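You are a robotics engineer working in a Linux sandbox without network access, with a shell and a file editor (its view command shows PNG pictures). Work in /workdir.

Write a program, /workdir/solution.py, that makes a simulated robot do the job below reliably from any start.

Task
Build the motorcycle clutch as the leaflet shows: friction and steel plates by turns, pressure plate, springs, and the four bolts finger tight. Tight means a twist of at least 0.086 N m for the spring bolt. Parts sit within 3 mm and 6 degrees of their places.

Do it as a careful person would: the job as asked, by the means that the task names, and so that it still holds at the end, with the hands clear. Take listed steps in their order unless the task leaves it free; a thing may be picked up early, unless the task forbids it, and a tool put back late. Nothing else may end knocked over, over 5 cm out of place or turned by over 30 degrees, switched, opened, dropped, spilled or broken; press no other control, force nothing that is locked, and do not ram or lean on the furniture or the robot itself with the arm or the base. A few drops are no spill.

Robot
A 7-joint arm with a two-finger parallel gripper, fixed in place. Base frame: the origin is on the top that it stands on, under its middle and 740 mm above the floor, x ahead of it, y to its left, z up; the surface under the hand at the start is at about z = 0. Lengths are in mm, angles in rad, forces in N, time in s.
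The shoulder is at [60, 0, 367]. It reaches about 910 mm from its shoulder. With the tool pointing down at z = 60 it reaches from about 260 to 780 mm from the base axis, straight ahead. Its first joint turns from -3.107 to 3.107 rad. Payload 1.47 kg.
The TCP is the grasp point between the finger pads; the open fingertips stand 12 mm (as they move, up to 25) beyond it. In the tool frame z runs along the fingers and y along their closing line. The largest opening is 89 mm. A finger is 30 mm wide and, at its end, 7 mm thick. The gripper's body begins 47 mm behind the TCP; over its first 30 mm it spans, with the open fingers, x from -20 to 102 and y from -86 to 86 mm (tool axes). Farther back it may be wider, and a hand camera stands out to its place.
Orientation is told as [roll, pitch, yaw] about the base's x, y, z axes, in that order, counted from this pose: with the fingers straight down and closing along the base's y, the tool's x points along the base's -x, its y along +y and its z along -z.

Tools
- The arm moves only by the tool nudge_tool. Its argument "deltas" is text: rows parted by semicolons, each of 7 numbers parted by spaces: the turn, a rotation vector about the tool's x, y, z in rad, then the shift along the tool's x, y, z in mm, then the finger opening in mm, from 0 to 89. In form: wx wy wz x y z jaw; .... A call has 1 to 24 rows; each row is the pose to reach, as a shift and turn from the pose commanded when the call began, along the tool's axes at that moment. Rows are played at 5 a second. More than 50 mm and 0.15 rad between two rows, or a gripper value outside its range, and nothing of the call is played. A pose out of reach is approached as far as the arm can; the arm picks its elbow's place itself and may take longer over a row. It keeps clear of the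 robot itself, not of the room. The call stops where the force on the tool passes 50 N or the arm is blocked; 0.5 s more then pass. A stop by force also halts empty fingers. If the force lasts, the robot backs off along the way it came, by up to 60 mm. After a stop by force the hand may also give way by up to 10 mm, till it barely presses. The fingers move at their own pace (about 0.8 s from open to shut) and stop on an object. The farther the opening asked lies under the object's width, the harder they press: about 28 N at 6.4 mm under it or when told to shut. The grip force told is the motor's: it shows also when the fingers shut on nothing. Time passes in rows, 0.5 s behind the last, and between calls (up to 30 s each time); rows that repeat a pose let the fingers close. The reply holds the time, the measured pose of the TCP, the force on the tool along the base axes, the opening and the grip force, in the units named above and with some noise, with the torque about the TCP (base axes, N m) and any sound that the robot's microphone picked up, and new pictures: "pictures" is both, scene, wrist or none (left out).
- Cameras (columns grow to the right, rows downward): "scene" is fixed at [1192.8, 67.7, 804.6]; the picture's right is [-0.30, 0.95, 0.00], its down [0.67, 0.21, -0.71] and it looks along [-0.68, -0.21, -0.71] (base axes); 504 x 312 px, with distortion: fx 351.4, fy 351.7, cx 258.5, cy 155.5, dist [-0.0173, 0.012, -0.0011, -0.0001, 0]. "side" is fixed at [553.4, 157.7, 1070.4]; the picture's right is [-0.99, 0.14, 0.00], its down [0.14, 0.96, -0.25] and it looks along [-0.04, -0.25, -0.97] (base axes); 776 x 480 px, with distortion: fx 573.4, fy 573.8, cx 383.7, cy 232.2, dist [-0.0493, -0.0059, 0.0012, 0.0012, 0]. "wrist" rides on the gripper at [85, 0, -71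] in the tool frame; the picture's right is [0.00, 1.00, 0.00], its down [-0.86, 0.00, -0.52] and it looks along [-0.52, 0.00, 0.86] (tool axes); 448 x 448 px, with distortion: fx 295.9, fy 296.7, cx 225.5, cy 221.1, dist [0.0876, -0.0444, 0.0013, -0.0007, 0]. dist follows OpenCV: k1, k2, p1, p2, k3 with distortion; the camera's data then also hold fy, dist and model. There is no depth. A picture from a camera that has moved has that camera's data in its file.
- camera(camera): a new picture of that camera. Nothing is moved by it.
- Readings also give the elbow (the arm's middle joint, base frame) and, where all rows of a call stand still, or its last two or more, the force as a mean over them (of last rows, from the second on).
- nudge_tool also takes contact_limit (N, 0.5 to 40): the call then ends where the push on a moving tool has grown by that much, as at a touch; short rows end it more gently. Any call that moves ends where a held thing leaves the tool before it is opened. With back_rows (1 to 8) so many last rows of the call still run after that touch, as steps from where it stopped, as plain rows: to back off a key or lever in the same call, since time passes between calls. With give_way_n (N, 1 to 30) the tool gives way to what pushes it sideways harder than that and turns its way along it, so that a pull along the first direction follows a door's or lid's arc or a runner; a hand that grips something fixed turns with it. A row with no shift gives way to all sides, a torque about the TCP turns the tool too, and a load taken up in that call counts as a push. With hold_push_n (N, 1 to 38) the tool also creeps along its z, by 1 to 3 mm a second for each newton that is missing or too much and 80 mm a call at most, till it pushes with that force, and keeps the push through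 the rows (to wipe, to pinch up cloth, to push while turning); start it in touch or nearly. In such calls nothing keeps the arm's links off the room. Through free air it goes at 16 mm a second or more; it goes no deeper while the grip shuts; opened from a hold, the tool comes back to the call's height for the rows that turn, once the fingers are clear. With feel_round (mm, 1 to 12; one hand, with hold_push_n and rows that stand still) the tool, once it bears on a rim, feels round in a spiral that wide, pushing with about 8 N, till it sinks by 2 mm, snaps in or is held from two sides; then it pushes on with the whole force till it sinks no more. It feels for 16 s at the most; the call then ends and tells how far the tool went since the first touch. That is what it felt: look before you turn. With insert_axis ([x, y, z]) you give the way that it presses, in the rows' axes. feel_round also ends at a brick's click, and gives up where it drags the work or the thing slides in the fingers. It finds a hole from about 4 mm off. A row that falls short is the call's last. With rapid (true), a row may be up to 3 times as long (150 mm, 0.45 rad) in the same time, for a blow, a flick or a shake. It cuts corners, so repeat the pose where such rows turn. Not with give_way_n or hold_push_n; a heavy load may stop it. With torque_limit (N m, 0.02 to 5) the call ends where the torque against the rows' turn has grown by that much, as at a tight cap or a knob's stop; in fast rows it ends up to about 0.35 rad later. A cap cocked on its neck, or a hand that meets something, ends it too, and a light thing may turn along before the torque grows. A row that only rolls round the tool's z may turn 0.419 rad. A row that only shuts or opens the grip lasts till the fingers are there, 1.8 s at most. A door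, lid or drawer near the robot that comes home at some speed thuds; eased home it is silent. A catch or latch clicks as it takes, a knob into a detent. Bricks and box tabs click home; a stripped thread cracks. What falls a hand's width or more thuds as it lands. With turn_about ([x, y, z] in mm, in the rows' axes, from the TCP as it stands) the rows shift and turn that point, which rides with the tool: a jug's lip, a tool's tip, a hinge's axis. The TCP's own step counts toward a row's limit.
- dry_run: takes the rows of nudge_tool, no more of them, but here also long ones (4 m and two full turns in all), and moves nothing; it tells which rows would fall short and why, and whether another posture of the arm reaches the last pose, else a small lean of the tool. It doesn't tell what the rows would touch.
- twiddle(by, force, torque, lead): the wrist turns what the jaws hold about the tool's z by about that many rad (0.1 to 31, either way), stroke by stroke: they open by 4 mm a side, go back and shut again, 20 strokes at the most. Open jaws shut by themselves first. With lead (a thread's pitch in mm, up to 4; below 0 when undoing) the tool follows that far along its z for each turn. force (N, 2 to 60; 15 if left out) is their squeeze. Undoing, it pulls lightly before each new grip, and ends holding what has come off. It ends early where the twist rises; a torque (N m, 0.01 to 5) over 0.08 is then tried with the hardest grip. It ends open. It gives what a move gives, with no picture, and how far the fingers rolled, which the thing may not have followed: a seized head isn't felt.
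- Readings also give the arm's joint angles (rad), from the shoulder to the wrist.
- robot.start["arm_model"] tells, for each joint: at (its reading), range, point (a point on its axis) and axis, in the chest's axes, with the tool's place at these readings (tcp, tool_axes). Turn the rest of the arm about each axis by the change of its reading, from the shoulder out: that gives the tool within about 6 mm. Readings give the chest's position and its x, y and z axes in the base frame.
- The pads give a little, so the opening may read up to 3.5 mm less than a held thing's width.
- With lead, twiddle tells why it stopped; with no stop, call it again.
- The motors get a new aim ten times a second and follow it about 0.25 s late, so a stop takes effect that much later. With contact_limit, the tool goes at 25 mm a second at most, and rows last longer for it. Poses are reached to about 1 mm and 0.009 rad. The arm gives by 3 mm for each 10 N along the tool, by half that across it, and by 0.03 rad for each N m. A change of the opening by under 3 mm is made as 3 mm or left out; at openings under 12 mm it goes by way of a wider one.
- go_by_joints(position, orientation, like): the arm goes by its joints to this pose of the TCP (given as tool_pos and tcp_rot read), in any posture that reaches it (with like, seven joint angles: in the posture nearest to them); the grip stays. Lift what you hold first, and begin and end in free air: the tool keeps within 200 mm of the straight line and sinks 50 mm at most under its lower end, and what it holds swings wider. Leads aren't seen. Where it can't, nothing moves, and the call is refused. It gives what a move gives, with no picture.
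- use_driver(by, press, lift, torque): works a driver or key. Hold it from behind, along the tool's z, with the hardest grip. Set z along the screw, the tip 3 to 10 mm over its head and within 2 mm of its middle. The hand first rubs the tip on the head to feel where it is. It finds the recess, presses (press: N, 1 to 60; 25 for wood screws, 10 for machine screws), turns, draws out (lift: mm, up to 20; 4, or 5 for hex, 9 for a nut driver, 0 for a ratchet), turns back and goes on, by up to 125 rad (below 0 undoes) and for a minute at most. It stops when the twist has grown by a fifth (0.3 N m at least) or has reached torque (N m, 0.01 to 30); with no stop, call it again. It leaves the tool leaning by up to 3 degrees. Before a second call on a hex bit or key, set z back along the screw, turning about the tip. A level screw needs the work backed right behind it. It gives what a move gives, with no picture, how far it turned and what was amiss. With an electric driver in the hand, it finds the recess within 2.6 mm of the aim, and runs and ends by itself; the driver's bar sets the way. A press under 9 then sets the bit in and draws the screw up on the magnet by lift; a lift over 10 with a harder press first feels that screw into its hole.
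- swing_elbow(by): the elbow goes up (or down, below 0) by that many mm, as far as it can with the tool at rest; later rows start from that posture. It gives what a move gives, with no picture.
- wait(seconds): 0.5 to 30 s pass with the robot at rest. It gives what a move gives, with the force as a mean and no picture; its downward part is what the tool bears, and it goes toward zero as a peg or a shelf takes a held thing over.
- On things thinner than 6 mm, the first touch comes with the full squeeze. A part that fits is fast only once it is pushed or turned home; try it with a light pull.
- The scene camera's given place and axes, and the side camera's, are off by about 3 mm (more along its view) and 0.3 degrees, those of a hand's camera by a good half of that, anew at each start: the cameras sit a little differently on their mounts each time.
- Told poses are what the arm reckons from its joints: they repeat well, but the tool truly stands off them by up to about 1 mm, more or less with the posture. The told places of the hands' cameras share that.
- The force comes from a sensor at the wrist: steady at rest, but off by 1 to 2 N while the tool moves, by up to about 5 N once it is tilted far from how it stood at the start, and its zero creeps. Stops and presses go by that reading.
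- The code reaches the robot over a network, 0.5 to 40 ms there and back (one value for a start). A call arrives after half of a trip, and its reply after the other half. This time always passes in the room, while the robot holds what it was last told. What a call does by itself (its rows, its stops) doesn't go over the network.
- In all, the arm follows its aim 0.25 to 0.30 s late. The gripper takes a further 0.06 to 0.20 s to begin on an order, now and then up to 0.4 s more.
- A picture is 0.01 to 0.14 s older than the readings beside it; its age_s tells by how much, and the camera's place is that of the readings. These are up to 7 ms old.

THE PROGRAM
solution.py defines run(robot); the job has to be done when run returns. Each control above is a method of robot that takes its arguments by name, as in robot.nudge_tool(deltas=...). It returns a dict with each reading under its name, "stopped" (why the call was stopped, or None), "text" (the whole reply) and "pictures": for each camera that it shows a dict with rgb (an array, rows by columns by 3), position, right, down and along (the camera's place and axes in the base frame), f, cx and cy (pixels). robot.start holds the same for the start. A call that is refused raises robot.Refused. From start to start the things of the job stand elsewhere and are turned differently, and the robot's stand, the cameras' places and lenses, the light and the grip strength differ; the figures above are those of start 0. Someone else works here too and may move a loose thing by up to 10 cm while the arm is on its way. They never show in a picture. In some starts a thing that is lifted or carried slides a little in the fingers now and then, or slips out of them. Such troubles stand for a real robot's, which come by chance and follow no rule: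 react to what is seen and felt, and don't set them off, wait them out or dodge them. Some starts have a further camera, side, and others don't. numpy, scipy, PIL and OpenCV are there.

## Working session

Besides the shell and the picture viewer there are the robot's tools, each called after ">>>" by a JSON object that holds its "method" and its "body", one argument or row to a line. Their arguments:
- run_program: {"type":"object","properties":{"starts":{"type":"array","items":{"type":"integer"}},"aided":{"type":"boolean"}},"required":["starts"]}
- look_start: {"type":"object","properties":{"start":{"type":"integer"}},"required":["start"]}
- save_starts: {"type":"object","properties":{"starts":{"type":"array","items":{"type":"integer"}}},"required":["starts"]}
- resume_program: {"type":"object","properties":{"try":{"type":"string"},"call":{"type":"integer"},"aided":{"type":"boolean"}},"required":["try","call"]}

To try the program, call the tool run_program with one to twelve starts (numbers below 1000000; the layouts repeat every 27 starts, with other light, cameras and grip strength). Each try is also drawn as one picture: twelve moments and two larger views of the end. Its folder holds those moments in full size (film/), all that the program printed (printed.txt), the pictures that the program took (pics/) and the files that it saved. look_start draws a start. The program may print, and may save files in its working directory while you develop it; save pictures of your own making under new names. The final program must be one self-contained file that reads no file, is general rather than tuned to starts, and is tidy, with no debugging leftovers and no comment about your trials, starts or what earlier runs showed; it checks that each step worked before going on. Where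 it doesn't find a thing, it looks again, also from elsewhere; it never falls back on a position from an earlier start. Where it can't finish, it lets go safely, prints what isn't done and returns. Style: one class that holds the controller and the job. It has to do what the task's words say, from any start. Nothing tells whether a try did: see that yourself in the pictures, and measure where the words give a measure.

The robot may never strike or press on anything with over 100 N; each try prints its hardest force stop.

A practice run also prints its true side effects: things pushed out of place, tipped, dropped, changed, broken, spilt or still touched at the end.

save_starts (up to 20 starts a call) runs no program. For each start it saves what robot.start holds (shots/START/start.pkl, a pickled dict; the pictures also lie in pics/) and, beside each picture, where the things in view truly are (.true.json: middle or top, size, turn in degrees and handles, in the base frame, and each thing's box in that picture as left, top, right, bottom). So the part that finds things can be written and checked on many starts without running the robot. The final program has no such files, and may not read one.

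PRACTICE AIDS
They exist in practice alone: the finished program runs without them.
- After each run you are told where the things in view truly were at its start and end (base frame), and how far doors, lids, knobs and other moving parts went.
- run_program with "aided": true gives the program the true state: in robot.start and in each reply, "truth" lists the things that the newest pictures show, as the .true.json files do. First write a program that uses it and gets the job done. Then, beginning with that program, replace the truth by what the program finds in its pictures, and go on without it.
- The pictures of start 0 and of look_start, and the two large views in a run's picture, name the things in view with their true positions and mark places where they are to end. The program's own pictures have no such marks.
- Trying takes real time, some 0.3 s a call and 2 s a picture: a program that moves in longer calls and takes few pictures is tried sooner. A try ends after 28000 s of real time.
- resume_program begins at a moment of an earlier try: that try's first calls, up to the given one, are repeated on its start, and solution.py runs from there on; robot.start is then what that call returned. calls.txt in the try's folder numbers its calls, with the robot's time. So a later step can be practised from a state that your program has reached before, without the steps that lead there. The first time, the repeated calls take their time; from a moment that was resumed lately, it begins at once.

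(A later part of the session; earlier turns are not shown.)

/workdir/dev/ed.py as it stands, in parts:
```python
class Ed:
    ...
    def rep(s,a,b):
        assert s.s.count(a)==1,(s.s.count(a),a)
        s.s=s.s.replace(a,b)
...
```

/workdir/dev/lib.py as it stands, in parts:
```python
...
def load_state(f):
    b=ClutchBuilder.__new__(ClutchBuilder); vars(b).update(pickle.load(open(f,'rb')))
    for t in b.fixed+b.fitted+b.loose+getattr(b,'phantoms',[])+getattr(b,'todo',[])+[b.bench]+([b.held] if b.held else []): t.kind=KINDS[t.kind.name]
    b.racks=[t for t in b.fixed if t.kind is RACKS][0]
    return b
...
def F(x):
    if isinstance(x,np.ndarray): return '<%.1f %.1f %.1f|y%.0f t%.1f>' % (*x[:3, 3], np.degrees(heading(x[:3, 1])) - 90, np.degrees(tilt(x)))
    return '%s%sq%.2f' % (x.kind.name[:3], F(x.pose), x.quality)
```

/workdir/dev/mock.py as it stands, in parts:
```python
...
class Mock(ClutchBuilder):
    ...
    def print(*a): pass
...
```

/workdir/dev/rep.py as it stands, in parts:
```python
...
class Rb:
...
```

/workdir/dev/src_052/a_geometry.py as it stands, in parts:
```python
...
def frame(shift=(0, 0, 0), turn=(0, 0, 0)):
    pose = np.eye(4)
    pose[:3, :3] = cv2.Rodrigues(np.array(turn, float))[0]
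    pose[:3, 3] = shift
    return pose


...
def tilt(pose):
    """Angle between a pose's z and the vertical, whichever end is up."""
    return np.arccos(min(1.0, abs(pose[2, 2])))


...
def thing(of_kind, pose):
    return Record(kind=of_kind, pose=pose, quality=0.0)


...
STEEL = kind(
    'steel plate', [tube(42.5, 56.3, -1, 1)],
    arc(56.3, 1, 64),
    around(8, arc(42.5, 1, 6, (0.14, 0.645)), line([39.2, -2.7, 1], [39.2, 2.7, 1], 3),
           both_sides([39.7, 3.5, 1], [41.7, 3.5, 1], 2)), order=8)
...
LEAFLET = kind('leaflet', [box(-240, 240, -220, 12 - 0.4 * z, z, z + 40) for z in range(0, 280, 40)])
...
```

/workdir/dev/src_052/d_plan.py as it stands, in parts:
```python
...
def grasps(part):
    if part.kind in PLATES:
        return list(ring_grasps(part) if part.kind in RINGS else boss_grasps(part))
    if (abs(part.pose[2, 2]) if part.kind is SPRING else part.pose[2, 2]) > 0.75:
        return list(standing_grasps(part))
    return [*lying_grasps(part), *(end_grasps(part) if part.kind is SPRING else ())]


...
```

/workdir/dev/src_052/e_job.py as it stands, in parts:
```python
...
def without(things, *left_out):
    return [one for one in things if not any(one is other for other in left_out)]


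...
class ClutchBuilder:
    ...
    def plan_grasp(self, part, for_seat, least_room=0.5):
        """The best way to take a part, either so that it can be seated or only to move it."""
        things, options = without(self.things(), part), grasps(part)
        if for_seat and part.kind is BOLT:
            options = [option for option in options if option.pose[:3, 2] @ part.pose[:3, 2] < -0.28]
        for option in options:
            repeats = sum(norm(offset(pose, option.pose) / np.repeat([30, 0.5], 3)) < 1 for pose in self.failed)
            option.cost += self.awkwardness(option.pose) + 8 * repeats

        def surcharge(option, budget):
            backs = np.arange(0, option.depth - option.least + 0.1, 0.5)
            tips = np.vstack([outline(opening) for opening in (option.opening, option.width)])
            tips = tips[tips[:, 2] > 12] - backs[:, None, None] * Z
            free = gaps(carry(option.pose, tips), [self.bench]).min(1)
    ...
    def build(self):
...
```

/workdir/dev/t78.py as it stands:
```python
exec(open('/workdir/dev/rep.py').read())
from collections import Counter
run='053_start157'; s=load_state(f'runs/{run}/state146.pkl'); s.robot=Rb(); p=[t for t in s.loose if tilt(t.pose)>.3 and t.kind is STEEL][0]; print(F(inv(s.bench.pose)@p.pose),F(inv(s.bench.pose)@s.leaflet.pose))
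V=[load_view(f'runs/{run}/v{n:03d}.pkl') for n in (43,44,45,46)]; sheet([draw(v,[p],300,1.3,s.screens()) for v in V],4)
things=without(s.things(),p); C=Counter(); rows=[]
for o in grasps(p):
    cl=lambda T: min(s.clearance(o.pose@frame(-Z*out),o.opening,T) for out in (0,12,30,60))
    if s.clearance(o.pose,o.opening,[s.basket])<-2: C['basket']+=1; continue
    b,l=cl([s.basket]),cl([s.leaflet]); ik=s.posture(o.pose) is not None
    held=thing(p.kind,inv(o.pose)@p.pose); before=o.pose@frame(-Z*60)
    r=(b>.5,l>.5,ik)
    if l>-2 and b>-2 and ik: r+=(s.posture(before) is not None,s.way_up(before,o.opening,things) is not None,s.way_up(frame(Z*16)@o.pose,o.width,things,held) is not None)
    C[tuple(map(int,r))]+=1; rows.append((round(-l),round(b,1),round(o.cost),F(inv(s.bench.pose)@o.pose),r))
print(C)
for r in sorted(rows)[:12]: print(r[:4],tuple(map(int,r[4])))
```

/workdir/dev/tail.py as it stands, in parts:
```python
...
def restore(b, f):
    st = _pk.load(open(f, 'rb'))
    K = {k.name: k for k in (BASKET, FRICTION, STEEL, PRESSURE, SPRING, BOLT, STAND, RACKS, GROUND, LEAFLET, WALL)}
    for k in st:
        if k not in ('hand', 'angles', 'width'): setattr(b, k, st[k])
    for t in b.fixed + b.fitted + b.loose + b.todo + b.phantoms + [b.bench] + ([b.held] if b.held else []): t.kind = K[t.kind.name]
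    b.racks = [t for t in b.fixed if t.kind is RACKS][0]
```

View /workdir/start0/pics/000_scene.png

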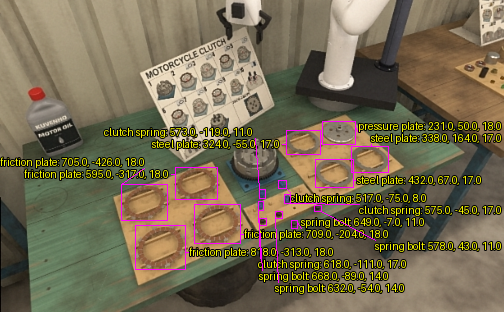

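```bash
cd /workdir; time python3 dev/t78.py; cat dev/rep.py; cat dev/hook_stress.py; cat dev/resume.txt; cat dev/tail.py
```

```text
<4.2 -45.2 70.0|y-67 t25.5> <-134.1 -143.3 -0.1|y10 t0.0>
Counter({'basket': 3419, (1, 0, 0): 452, (0, 0, 0): 127, (0, 0, 1): 92, (1, 0, 1): 22})
(8, np.float64(-1.7), 36, '<17.6 -85.6 64.0|y-164 t10.9>') (0, 0, 1)
(9, np.float64(-1.9), 30, '<3.5 -87.3 64.9|y-180 t9.3>') (0, 0, 1)
(9, np.float64(-1.9), 30, '<3.5 -87.3 64.9|y0 t9.3>') (0, 0, 1)
(9, np.float64(-1.7), 36, '<17.6 -85.6 64.0|y16 t10.9>') (0, 0, 1)
(9, np.float64(-1.4), 30, '<15.7 -86.1 65.7|y-166 t2.7>') (0, 0, 1)
(9, np.float64(-1.4), 30, '<15.7 -86.1 65.7|y14 t2.7>') (0, 0, 1)
(9, np.float64(-0.6), 24, '<13.4 -86.6 67.2|y-168 t5.9>') (0, 0, 1)
(9, np.float64(-0.6), 24, '<13.4 -86.6 67.2|y12 t5.9>') (0, 0, 1)
(10, np.float64(-1.7), 30, '<7.9 -87.1 65.0|y4 t7.3>') (0, 0, 0)
(10, np.float64(-1.3), 24, '<5.7 -87.2 66.6|y2 t1.1>') (0, 0, 0)
(10, np.float64(-1.0), 30, '<11.4 -87.0 65.3|y-170 t14.2>') (0, 0, 1)
(10, np.float64(-1.0), 30, '<11.4 -87.0 65.3|y10 t14.2>') (0, 0, 1)
import sys; sys.argv=sys.argv[:1]
exec(open('/workdir/dev/lib.py').read())
START=pickle.load(open('/workdir/shots/1/start.pkl','rb'))
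class Rb:
    start=START
    class Refused(Exception): pass
def pic_view(run,n,white=np.ones(3),jaw=89,mount=np.zeros(6)):
    d=json.load(open(f'/workdir/runs/{run}/pics/{n:03d}_wrist.json')); d['rgb']=cv2.imread(f'/workdir/runs/{run}/pics/{n:03d}_wrist.png')[:,:,::-1].copy()
    cam=frame(d['position']); cam[:3,:3]=np.c_[d['right'],d['down'],d['along']]
    rel=frame(CAMERA); rel[:3,:3]=np.c_[Y,np.cross(GAZE,Y),GAZE]
    hand=cam@inv(rel); u,_,w=np.linalg.svd(hand[:3,:3]); hand[:3,:3]=u@w
    v=make_view(d,hand,jaw,mount,white); v.n=n; return v
def builder(run,ns=(8,26,29,33,36,39,41)):
    s=ClutchBuilder(Rb()); v=pic_view(run,7); basket=find_basket(v)
    hub=np.median(sample(v.rgb,project(v,carry(basket.pose,arc(16,70,24)[:,:3]))),0); s.white=hub/hub[1]
    views=[pic_view(run,n,s.white) for n in ns]
    s.basket,s.bench=basket,thing(GROUND,find_front(views[0],basket))
    basket,s.mount=calibrate(s.basket,views)
    s.bench.pose=basket.pose@spin(Z*offset(s.basket.pose,s.bench.pose)[5]); s.basket.pose=basket.pose
    s.leaflet=thing(LEAFLET,s.bench.pose@frame(-120*Y))
    for n in (11,13,15):
        try: p=find_leaflet(pic_view(run,n,s.white),s.bench)
        except Exception: continue
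        if p is not None: s.leaflet.pose=p; break
    s.racks=thing(RACKS,s.bench.pose); s.fixed=[s.stand,s.basket,s.leaflet,thing(WALL,s.bench.pose),s.racks]; s.ready=True; s.start_afresh()
    s.pv=lambda n,jaw=89: pic_view(run,n,s.white,jaw,s.mount)
    return s
# practice drops: after a pick, carry the part to a chosen place and let it fall; then the program has to recover
import glob
cfg=open('/workdir/dev/resume.txt').read().split()
restore(b,glob.glob('/workdir/runs/%s*/state%s.pkl'%tuple(cfg[:2]))[0])
b.loose=[p for p in b.loose if p.quality<2]
drops=[eval(x) for x in cfg[3:]]; last=len(b.todo)-int(cfg[2])
_place=ClutchBuilder.place
def _drop(self):
    if not drops: return _place(self)
    self.measure_held(self.look()); plan=self.plan_release(self.held,self.width)
    if not plan: return _place(self)
    u,v,z,yaw,*lean=drops.pop(0); self.pending=Record(step=plan.step,tight=False)
    c=(self.basket.pose@plan.seat)[:3,3]; goal=frame(np.r_[carry(self.bench.pose,[u,v,0])[:2],z])@spin(Z*np.radians(yaw))@frame(-c)@plan.pose
    if lean: p=(goal@self.held.pose)[:3,3]; goal=frame(p)@spin(goal[:3,1]*np.radians(lean[0]))@frame(-p)@goal
    self.travel(goal); log('DROP',u,v,z,yaw); self.setbacks=0; globals()['_dropped']=1
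    self.opening=self.width+8; held=self.held; self.held=None; self.nudge([np.zeros(6)]*5); self.held=held; self.opening=0
    self.nudge([np.zeros(6)]*5)
    raise Setback('still held?')
ClutchBuilder.place=_drop
_adv=ClutchBuilder.advance
def _adv2(self):
    if len(self.todo)<=last and not drops: self.todo=[]; return
    if not self.held and _S.truth:
        k=self.todo[0].kind.name; globals().get('_dropped') and log('TRUTH',[(t['centre'],t['tilt']) for t in _S.truth if k in t['name']]); globals()['_dropped']=0
    return _adv(self)
ClutchBuilder.advance=_adv2
b.build()
045_start157 68 2 (-22,-12,120,15) (30,-28,120,5) (-45,5,120,25) (5,-40,120,10) (20,20,120,0) (-15,42,120,30) (50,-5,120,12) (12,9,120,20) (-9,-7,120,8) (-28,-45,120,0)


# ---- development logging
import pickle as _pk, time as _t, traceback as _tb, os as _os, sys as _sys
np.set_printoptions(precision=1, suppress=True, linewidth=200)
_C = open('c.txt', 'w', buffering=1); _L = open('log.txt', 'w', buffering=1); _S = Record(n=0, calls=0, t0=_t.time(), t=0, truth=None, depth=0)
def log(*a): print('%4d %5.0f' % (_S.calls, _S.t), '  ' * _S.depth, *a, file=_L)
def _f(x):
    if isinstance(x, np.ndarray) and x.shape == (4, 4):
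        return '<%.1f %.1f %.1f|y%.0f t%.1f>' % (*x[:3, 3], np.degrees(heading(x[:3, 1])) - 90, np.degrees(tilt(x)))
    if isinstance(x, Record):
        if hasattr(x, 'kind') and hasattr(x, 'seat'): return 'step'
        if hasattr(x, 'kind'): return '%s%sq%.2f' % (x.kind.name[:3], _f(x.pose), x.quality)
        if hasattr(x, 'told'): return 'v%d' % x.n
        if hasattr(x, 'name'): return x.name
        return '{' + ' '.join('%s=%s' % (k, _f(v)) for k, v in vars(x).items()) + '}'
    if isinstance(x, (list, tuple)): return '[' + ' '.join(map(_f, x)) + ']'
    if isinstance(x, float): return '%.2f' % x
    return str(x)
class _Robot:
    def __init__(s, r): s.r = r; s.start = r.start; s.Refused = r.Refused
    def __getattr__(s, name):
        def call(**kw):
            _S.calls += 1
            try: d = getattr(s.r, name)(**kw)
            except Exception as e: log('REFUSED', name, e); raise
            _S.t = d.get('t', _S.t); _S.truth = d.get('truth', _S.truth); _S.last = d
            _print(_S.calls, _sys._getframe(3).f_code.co_name, _sys._getframe(4).f_code.co_name, name, (kw.get('deltas') or '').split(';')[-1], {k: v for k, v in kw.items() if k not in ('deltas', 'like', 'orientation')}, '->', d.get('tool_pos'), d.get('tcp_rot'), 'F', d.get('contact_force'), 'w', d.get('gripper_width'), d.get('stopped'), file=_C)
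            if d.get('stopped') or name == 'twiddle' or 'sound' in d.get('text', '') or 'heard' in d.get('text', ''):
                log('*', name, (d.get('stopped') or '')[:60], d.get('tool_pos'), 'F', d.get('contact_force'), 'w', d.get('gripper_width'), {k: v for k, v in d.items() if k not in _KEYS and not k.startswith('stop')} or '')
            if name == 'go_by_joints' and abs(np.array(d['joint angles']) - kw['like']).max() > .3: log('POSTURE', np.round(kw['like'], 2).tolist(), d['joint angles'])
            return d
        return call
_KEYS = ['t', 'tool_pos', 'tcp_rot', 'contact_force', 'torque', 'gripper_width', 'grip_force', 'joint angles', 'elbow', 'chest position', 'chest axes', 'stopped', 'text', 'pictures', 'truth', 'mean force', "joints allow a turn about the tool's z of"]
def _wrap(name, after=None):
    f = getattr(ClutchBuilder, name)
    def g(self, *a, **k):
        t = _t.process_time(); _S.depth += 1
        try: r = f(self, *a, **k)
        except Exception as e:
            _S.depth -= 1; log(name, 'RAISED', repr(e)); raise
        _S.depth -= 1
        if name == 'plan_release' and _sys._getframe(1).f_code.co_name == 'surcharge': return r
        log(name, '' if r is None else 'step' if name == 'place' else _f(r), _f(after(self)) if after else '', '(%.0fs)' % (_t.process_time() - t) if _t.process_time() - t > 3 else '')
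        return r
    setattr(ClutchBuilder, name, g)
_look = ClutchBuilder.look
def _look2(self):
    v = _look(self); _S.n += 1; v.n = _S.n
    _pk.dump(dict(pic=_S.last['pictures']['wrist'], hand=self.hand, jaw=self.width, mount=self.mount, white=self.white, truth=_S.last.get('truth'), by=_sys._getframe(1).f_code.co_name,
                  call=_S.calls, things=[(t.kind.name, t.pose.copy()) for t in self.things()], held=self.held and (self.held.kind.name, self.held.pose.copy())), open('v%03d.pkl' % _S.n, 'wb'))
    return v
ClutchBuilder.look = _look2
def _err(self):
    if not _S.truth or not self.held: return ''
    p = (self.hand @ self.held.pose)[:3, 3]; T = _S.truth['things'] if isinstance(_S.truth, dict) else _S.truth
    t = min(T, key=lambda t: norm(t['centre'] - p)); return 'true-est %s tilt %s' % (t['centre'] - p, t['tilt'])
for _n, _a in dict(locate_leaflet=lambda s: offset(s.bench.pose, s.leaflet.pose)[[0, 1, 5]] * [1, 1, 57.3], locate_basket=lambda s: [s.basket, s.bench], calibrate_camera=lambda s: [s.basket, s.mount * [1, 1, 1, 1e3, 1e3, 1e3]], survey=lambda s: s.loose,
                   inspect=None, search_for=lambda s: [t for t in s.loose if t.kind is s.todo[0].kind], coax=lambda s: s.hand, plan_grasp=None, plan_release=None, pick=lambda s: [s.width, s.held, s.angles], measure_held=lambda s: [s.held, s.width, 'v%d' % _S.n, _err(s)],
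                   place=lambda s: [s.hand, getattr(s, 'short', 0), s.angles], tighten=lambda s: _S.tw, sight_fitted=lambda s: 'v%d' % _S.n, feel_in=lambda s: s.hand, set_down=lambda s: s.hand,  draw_in=lambda s: s.hand).items():
    if hasattr(ClutchBuilder, _n): _wrap(_n, _a)
_fit = ClutchBuilder.advance
def _fit2(self):
    if self.ready and not self.held and not self.pending: log('=====', self.todo[0].kind.name, len(self.fitted))
    _pk.dump({k: v for k, v in vars(self).items() if k not in ('robot',)}, open('state%d.pkl' % _S.calls, 'wb'))
    return _fit(self)
ClutchBuilder.advance = _fit2
_roll = ClutchBuilder.roll
def _roll2(self, a):
    r = _roll(self, a); _S.tw = getattr(_S, 'tw', []) + [r['torque'][2]] if abs(a - .18) < .01 else []; return r
ClutchBuilder.roll = _roll2
_print = print
def print(*a, **k):
    if 'file' not in k: log('PRINT', *a); a = [str(x)[:60] for x in a]
    _print(*a, **k)
def run(robot):
    b = ClutchBuilder(_Robot(robot))
    try:
        if _os.path.exists('/workdir/dev/hook.py'): globals()['b'] = b; exec(open('/workdir/dev/hook.py').read(), globals())
        else: b.build()
    except Exception:
        _tb.print_exc(file=_L); _print('CRASH', _tb.format_exc()[-150:])
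    _print('fitted', len(b.fitted), 'real', round(_t.time() - _S.t0))
def restore(b, f):
    st = _pk.load(open(f, 'rb'))
    K = {k.name: k for k in (BASKET, FRICTION, STEEL, PRESSURE, SPRING, BOLT, STAND, RACKS, GROUND, LEAFLET, WALL)}
    for k in st:
        if k not in ('hand', 'angles', 'width'): setattr(b, k, st[k])
    for t in b.fixed + b.fitted + b.loose + b.todo + b.phantoms + [b.bench] + ([b.held] if b.held else []): t.kind = K[t.kind.name]
    b.racks = [t for t in b.fixed if t.kind is RACKS][0]
real	0m5.509s
user	0m5.561s
sys	0m0.105s
```

```bash
cd /workdir; cat > /tmp/e.py <<'EOF'
exec(open('/workdir/dev/ed.py').read())
with Ed('src/e_job.py') as e:
    e.rep("""        things, options = without(self.things(), part), grasps(part)
""","""        things, options = without(self.things(), part), grasps(part)
        if least_room < 0:  # as a last resort, the hand passes closer to the leaflet
            things = without(things, self.leaflet) + [thing(LEAFLET, self.leaflet.pose @ frame(-12 * Y))]
""")
EOF
python3 /tmp/e.py; dev/mk; cat dev/hook_resume.py; cat > dev/t79.py <<'EOF'
exec(open('/workdir/dev/rep.py').read())
run='053_start157'; s=load_state(f'runs/{run}/state146.pkl'); s.robot=Rb(); p=[t for t in s.loose if tilt(t.pose)>.3 and t.kind is STEEL][0]
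t=time.time(); o=s.plan_grasp(p,False,-2); print(o and (F(inv(s.bench.pose)@o.pose),o.total,o.width,o.depth),time.time()-t)
EOF
grep -n "solution\|src" dev/lib.py | head; python3 dev/t79.py; dev/lg 053 | tail -40; ls runs/053_start157 | head -80 | tr '\n' ' '
```

```text
import glob
cfg=open('/workdir/dev/resume.txt').read().split()
restore(b,glob.glob('/workdir/runs/%s*/state%s.pkl'%tuple(cfg[:2]))[0])
b.build()
2:src=''.join(open(f).read() for f in sorted(glob.glob('/workdir/src/*.py')))
3:exec(compile(src,'src','exec'))
('<21.0 -84.8 68.3|y-158 t10.7>', np.float64(21.844690213807333), 17, np.float64(7.825)) 12.008661031723022
  87   308  sight_fitted  v23 (12s)
  87   308  PRINT Setback: the steel plate is not in its seat.
  87   308  ===== steel plate 1
 115   450  search_for  [ste<170.8 156.4 18.8|y-0 t0.1>q0.48 ste<325.0 -3.2 18.8|y-0 t0.6>q0.47 ste<439.5 27.3 47.3|y-208 t54.1>q0.54] (79s)
 119   467  inspect ste<439.4 27.5 46.9|y-208 t54.1>q0.59  
 119   467  plan_grasp {cost=3.31 least=1.35 depth=4.85 width=17 opening=23 pose=<424.5 78.5 39.4|y-186 t57.0> touch=False total=11.13}  (8s)
 129   493  pick  [17.00 ste<0.1 47.5 24.7|y45 t5.8>q0.00 [ 0.6  0.5  0.   2.7 -2.1  1.   2.6]] 
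 129   493  draw_in  <423.5 78.7 56.3|y-186 t56.9> 
 130   494  measure_held ste<439.6 27.6 63.6|y-208 t53.9>q0.45 [ste<0.7 47.7 25.8|y45 t6.5>q0.45 17.00 v42 true-est [ 0.4 -0.6 -1.6] tilt 54] 
 130   494  plan_release {cost=0.22 step=step seat=<0.0 0.0 53.3|y-225 t0.0> pose=<509.3 66.9 73.7|y-180 t6.5> above=44.70 rise=28.20 over=<509.3 66.9 140.4|y-180 t6.5> total=3.96}  
 133   499  DROP 5 -40 120 10
 135   503  PRINT Setback: the steel plate slipped out of the fingers.
 135   503  TRUTH [([514.0, -29.0, 70.0], 26), ([325.0, -3.0, 17.0], 0), ([170.0, 157.0, 17.0], 0)]
 142   516  sight_fitted ste<513.7 -29.0 70.3|y-68 t25.5>q0.63 v44 (5s)
 142   516  PRINT Setback: the steel plate is not in its seat.
 142   516  ===== steel plate 1
 146   525  inspect ste<514.1 -28.7 70.1|y-68 t25.5>q0.52  
 146   525  plan_grasp   (27s)
 146   525  plan_grasp   (25s)
 146   525  plan_grasp   (24s)
 146   525  PRINT Setback: there is no way to take the steel plate.
 146   525  ===== steel plate 1
 150   562  inspect ste<513.8 -29.0 70.3|y-68 t25.5>q0.54  
 150   562  plan_grasp   (25s)
 150   562  plan_grasp   (26s)
 150   562  plan_grasp   (26s)
 150   562  PRINT Setback: there is no way to take the steel plate.
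 150   562  ===== steel plate 1
 154   598  inspect ste<514.1 -28.7 70.2|y-68 t25.6>q0.52  
 154   598  plan_grasp   (25s)
 154   598  plan_grasp   (27s)
 154   598  plan_grasp   (27s)
 154   598  PRINT Setback: there is no way to take the steel plate.
 154   598  ===== steel plate 1
 158   635  inspect ste<513.8 -28.9 70.7|y-68 t25.5>q0.54  
 158   635  plan_grasp   (25s)
 158   635  plan_grasp   (26s)
 158   635  plan_grasp   (24s)
 158   635  PRINT Setback: there is no way to take the steel plate.
 158   635  PRINT Not fitted: steel plate, friction plate, steel plate, friction plate, steel plate, friction plate, pressure plate, spring, spring, spring, spring, bolt, bolt, bolt, bolt
c.txt calls.txt film film.png log.txt pics printed.txt solution.py state0.pkl state12.pkl state129.pkl state135.pkl state142.pkl state146.pkl state150.pkl state154.pkl state19.pkl state28.pkl state42.pkl state49.pkl state58.pkl state72.pkl state78.pkl state87.pkl v001.pkl v002.pkl v003.pkl v004.pkl v005.pkl v006.pkl v007.pkl v008.pkl v009.pkl v010.pkl v011.pkl v012.pkl v013.pkl v014.pkl v015.pkl v016.pkl v017.pkl v018.pkl v019.pkl v020.pkl v021.pkl v022.pkl v023.pkl v024.pkl v025.pkl v026.pkl v027.pkl v028.pkl v029.pkl v030.pkl v031.pkl v032.pkl v033.pkl v034.pkl v035.pkl v036.pkl v037.pkl v038.pkl v039.pkl v040.pkl v041.pkl v042.pkl v043.pkl v044.pkl v045.pkl v046.pkl v047.pkl v048.pkl v049.pkl v050.pkl v051.pkl v052.pkl 
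```

```bash
cd /workdir; head -3 runs/053_start157/calls.txt | cut -c1-200; grep -n " 52[0-9]\.\| 51[0-9]\." runs/053_start157/calls.txt | cut -c1-160; wc -l runs/053_start157/calls.txt runs/053_start157/c.txt; sed -n 144,147p runs/053_start157/c.txt | cut -c1-220
```

```text
1 1.4 s nudge_tool
2 2.3 s swing_elbow
3 6.1 s go_by_joints
208:208 510.1 s nudge_tool
209:209 514.9 s go_by_joints
210:210 515.7 s nudge_tool
211:211 520.2 s go_by_joints
212:212 521.0 s nudge_tool
213:213 524.6 s go_by_joints
214:214 525.4 s nudge_tool
  226 runs/053_start157/calls.txt
  158 runs/053_start157/c.txt
  384 total
144 look _look2 nudge_tool 0.0000 0.0000 0.0000 0.000 0.000 0.000 89.0 {'pictures': 'wrist'} -> [512.4, -31.2, 229.7] [0.0, 0.298, 1.047] F [0.2, -0.1, 0.8] w 88.4 None
145 <genexpr> swing go_by_joints  {'position': [585.7377571233937, -28.959975279257037, 212.42463987905833]} -> [585.7, -28.6, 212.8] [0.0, -0.15, -3.14] F [0.2, 0.1, 0.7] w 88.4 None
146 look _look2 nudge_tool 0.0000 0.0000 0.0000 0.000 0.000 0.000 89.0 {'pictures': 'wrist'} -> [585.5, -28.6, 212.8] [0.002, -0.15, -3.142] F [0.0, 0.0, 0.7] w 88.4 None
147 <genexpr> swing go_by_joints  {'position': [517.119172722654, -28.703827898394934, 229.39706976422042]} -> [517.3, -29.1, 229.7] [-0.002, 0.302, -3.138] F [0.1, 0.5, 0.4] w 88.4 None
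```

```bash
cd /workdir; cat > dev/hook.py <<'EOF'
import glob
cfg=open('/workdir/dev/resume.txt').read().split()
restore(b,glob.glob('/workdir/runs/%s*/state%s.pkl'%tuple(cfg[:2]))[0])
last=len(b.todo)-int(cfg[2])
_adv=ClutchBuilder.advance
def _adv2(self):
    if len(self.todo)<=last: self.todo=[]; return
    return _adv(self)
ClutchBuilder.advance=_adv2
b.build()
EOF
cp dev/resume.txt dev/resume_053.txt; echo "053_start157 146 1" > dev/resume.txt; dev/mk
```

```text
(no output)
```

>>> {"method": "resume_program", "body": {
  "try": "053_start157",
  "call": 214,
  "aided": true
}}

```text
start 157: the program ran to its end; ended at 760 s after 98 calls; force stops 0; side effects: none; picture: runs/054_start157/film.png
truly, at the start (base frame, mm): friction plate middle [695.0, 157.0, 18.0], turned 180.0 degrees; steel plate middle [320.0, 160.0, 17.0], turned 175.0 degrees; friction plate middle [695.0, -3.0, 18.0], turned 180.0 degrees; steel plate middle [325.0, -3.0, 17.0], turned 180.0 degrees; friction plate middle [850.0, 157.0, 18.0], turned 180.0 degrees; steel plate middle [170.0, 157.0, 17.0], turned 180.0 degrees; friction plate middle [850.0, -3.0, 18.0], turned 180.0 degrees; pressure plate middle [192.0, 5.0, 18.0], turned -177.0 degrees; clutch spring middle [586.0, 142.0, 17.0], turned 7.0 degrees; clutch spring middle [538.0, 116.0, 8.0], turned 4.0 degrees; clutch spring middle [464.0, 107.0, 8.0], turned 4.0 degrees; clutch spring middle [413.0, 110.0, 11.0], turned -65.0 degrees; spring bolt middle [662.0, 248.0, 11.0], turned 61.0 degrees; spring bolt middle [520.0, 249.0, 9.0], turned -92.0 degrees; spring bolt middle [485.0, 209.0, 14.0], turned 180.0 degrees; spring bolt middle [416.0, 255.0, 11.0], turned 119.0 degrees
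truly, at the end (base frame, mm): friction plate middle [510.0, 17.0, 51.0], turned 90.0 degrees; steel plate middle [330.0, 156.0, 17.0], turned -70.0 degrees; friction plate middle [702.0, -2.0, 18.0], turned 179.0 degrees; steel plate middle [510.0, 16.0, 53.0], turned 90.0 degrees; friction plate middle [850.0, 157.0, 18.0], turned 180.0 degrees; steel plate middle [170.0, 157.0, 17.0], turned 180.0 degrees; friction plate middle [850.0, -3.0, 18.0], turned 180.0 degrees; pressure plate middle [192.0, 5.0, 18.0], turned -177.0 degrees; clutch spring middle [586.0, 142.0, 17.0], turned 7.0 degrees; clutch spring middle [538.0, 116.0, 8.0], turned 4.0 degrees; clutch spring middle [464.0, 107.0, 8.0], turned 4.0 degrees; clutch spring middle [413.0, 110.0, 11.0], turned -65.0 degrees; spring bolt middle [662.0, 248.0, 11.0], turned 61.0 degrees; spring bolt middle [520.0, 249.0, 9.0], turned -92.0 degrees; spring bolt middle [485.0, 209.0, 14.0], turned 180.0 degrees; spring bolt middle [416.0, 255.0, 11.0], turned 119.0 degrees
Setback: the fingers missed the steel plate.
Setback: the fingers missed the steel plate.
Setback: the steel plate has to be taken anew.
The clutch is built.
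fitted 2 real 553
```

```bash
cd /workdir; dev/lg 054 250
```

```text
   0     0  ===== steel plate 1
   4   532  inspect ste<513.8 -28.9 70.3|y-68 t25.4>q0.55  
   4   532  plan_grasp   (24s)
   4   532  plan_grasp   (24s)
   4   532  plan_grasp {cost=14.03 least=4.33 depth=7.83 width=17 opening=23 pose=<530.5 -68.6 68.8|y-158 t11.1> touch=False total=21.77}  (12s)
  19   581    * nudge_tool stopped in row 3: the force on the tool changed by as much a [529.7, -70.2, 75.4] F [1.0, -2.3, -0.9] w 22.6 
  20   583  pick RAISED Setback('the fingers missed the steel plate')
  20   583  PRINT Setback: the fingers missed the steel plate.
  20   583  ===== steel plate 1
  27   595  inspect ste<513.4 -27.5 70.4|y-69 t31.0>q0.54  
  27   595  plan_grasp   (25s)
  27   595  plan_grasp   (25s)
  27   595  plan_grasp {cost=13.51 least=3.65 depth=7.15 width=17 opening=23 pose=<560.9 -16.7 97.4|y-61 t24.5> touch=False total=22.65}  (11s)
  37   642    * nudge_tool stopped in row 6: the force on the tool changed by as much a [561.2, -17.0, 98.4] F [0.3, 0.0, 0.8] w 23.3 
  38   644  pick RAISED Setback('the fingers missed the steel plate')
  38   644  PRINT Setback: the fingers missed the steel plate.
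  38   644  ===== steel plate 1
  45   655  inspect ste<506.2 -29.7 71.1|y-71 t20.3>q0.51  
  45   655  plan_grasp   (28s)
  45   655  plan_grasp   (29s)
  45   655  plan_grasp {cost=15.56 least=4.67 depth=8.18 width=17 opening=23 pose=<487.1 -70.2 73.0|y-204 t2.4> touch=False total=20.30}  (12s)
  57   701  pick  [16.30 ste<0.2 -44.8 0.3|y-134 t21.9>q0.00 [-0.1  0.4 -0.   2.3 -0.   0.5  0.3]] 
  57   701  draw_in  <487.3 -70.5 88.3|y-204 t2.4> 
  58   702    measure_held ste<505.8 -30.2 86.6|y-70 t20.9>q0.09 [ste<0.1 -44.3 0.4|y-134 t21.9>q0.09 11.80 v13 true-est [ -1.8 -13.8  21.4] tilt 50] 
  58   702    plan_release   
  62   710      * nudge_tool stopped in row 6: the force on the tool changed by as much a [363.4, 137.5, 44.7] F [-0.1, 0.5, 1.0] w 11.5 
  65   714    set_down  <358.7 138.1 76.2|y-116 t21.8> 
  65   714  place RAISED Setback('the steel plate has to be taken anew')
  65   714  PRINT Setback: the steel plate has to be taken anew.
  65   714  ===== steel plate 1
  70   722  inspect ste<325.3 -3.1 18.7|y-0 t0.1>q0.57  
  70   722  plan_grasp {cost=1.58 least=0.50 depth=4.00 width=17 opening=23 pose=<373.0 -3.2 39.8|y-90 t0.1> touch=False total=4.78}  
  82   740  pick  [17.00 ste<-0.3 -47.7 21.7|y-90 t0.6>q0.00 [-0.   0.3  0.   2.8 -0.   0.1 -1.6]] 
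  83   740    measure_held ste<325.6 -3.8 33.8|y-0 t0.2>q0.58 [ste<-0.3 -47.6 21.7|y-90 t0.5>q0.58 17.00 v17 true-est [-0.6 -0.2 -0.8] tilt 0] 
  83   740    plan_release {cost=0.11 step=step seat=<0.0 0.0 53.3|y-90 t0.0> pose=<510.3 -31.2 74.9|y-180 t0.5> above=44.70 rise=35.70 over=<510.3 -31.2 141.6|y-180 t0.5> total=5.95}  
  87   746    measure_held ste<510.3 16.9 119.8|y-90 t0.3>q0.55 [ste<0.1 -47.4 21.8|y-90 t0.4>q0.55 17.00 v18 true-est [-0.3  0.1 -0.8] tilt 0] 
  89   748    measure_held ste<509.9 15.8 102.6|y-90 t0.2>q0.55 [ste<0.1 -47.6 21.9|y-90 t0.4>q0.55 17.00 v19 true-est [-0.9  0.2 -0.6] tilt 0] 
  94   755  place  [<508.9 -30.6 142.5|y-180 t0.7> 0 [-0.1  0.3  0.   2.3  0.   0.6 -0.1]] 
  98   760  sight_fitted ste<510.5 16.3 53.8|y-0 t0.0>q0.42 v20 
  98   760  PRINT The clutch is built.
```

View /workdir/runs/054_start157/film.png

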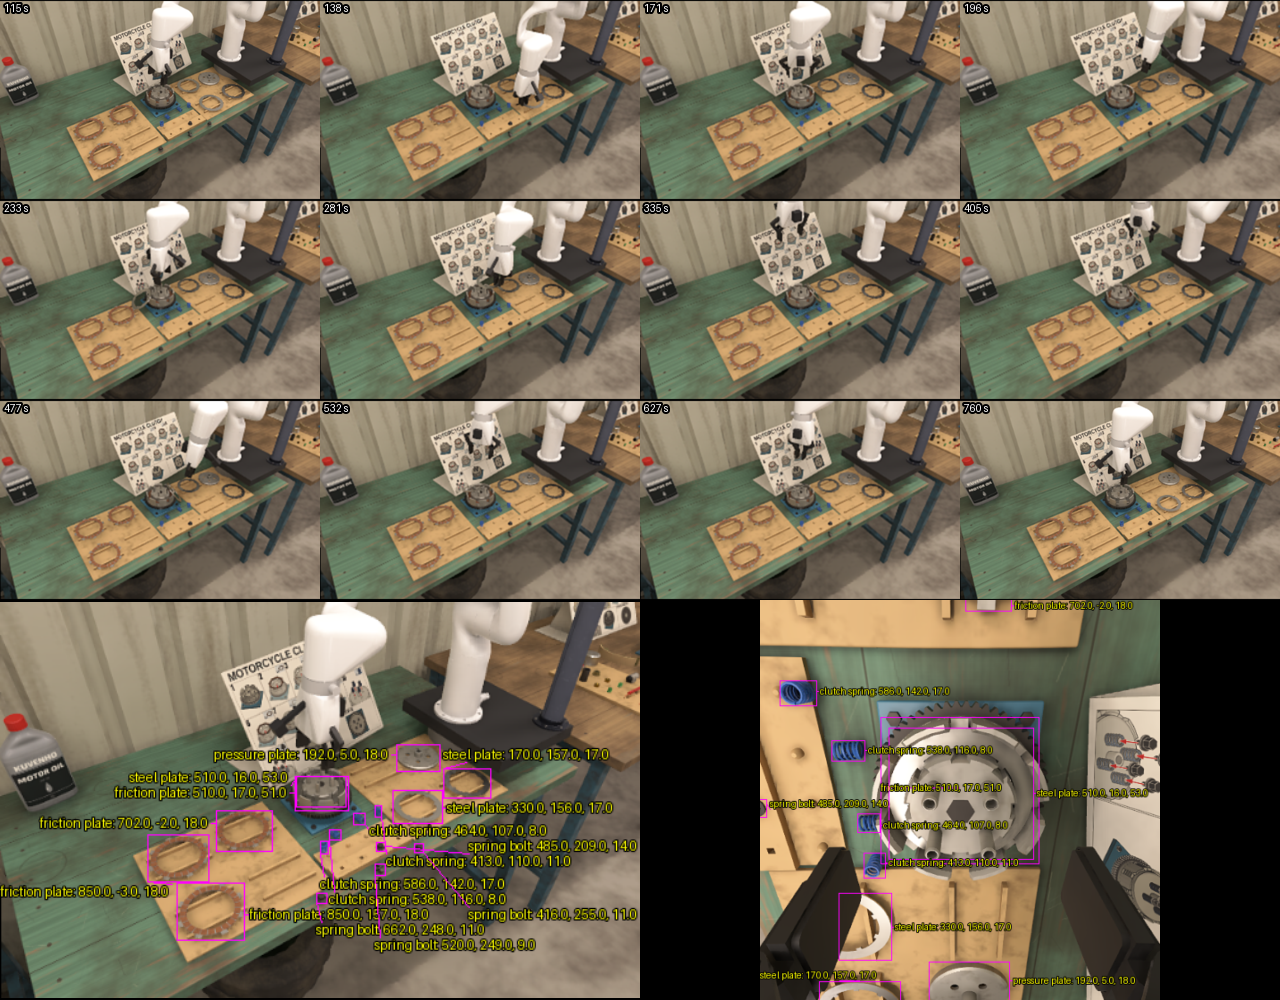

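```bash
cd /workdir; rm -f dev/hook.py; cp -r src dev/src_055; cat src/*.py > solution.py; python3 -m py_compile solution.py && echo ok; awk 'length>120{print FILENAME": "FNR}' solution.py; grep -n -i "open(\|pickle\|truth\|debug\|TODO:\|start [0-9]" solution.py; python3 -m pyflakes solution.py 2>/dev/null; md5sum solution.py
```

```text
ok
1626:        if self.todo:
9895fac157f48d21037b2c885c56cdc7  solution.py
```

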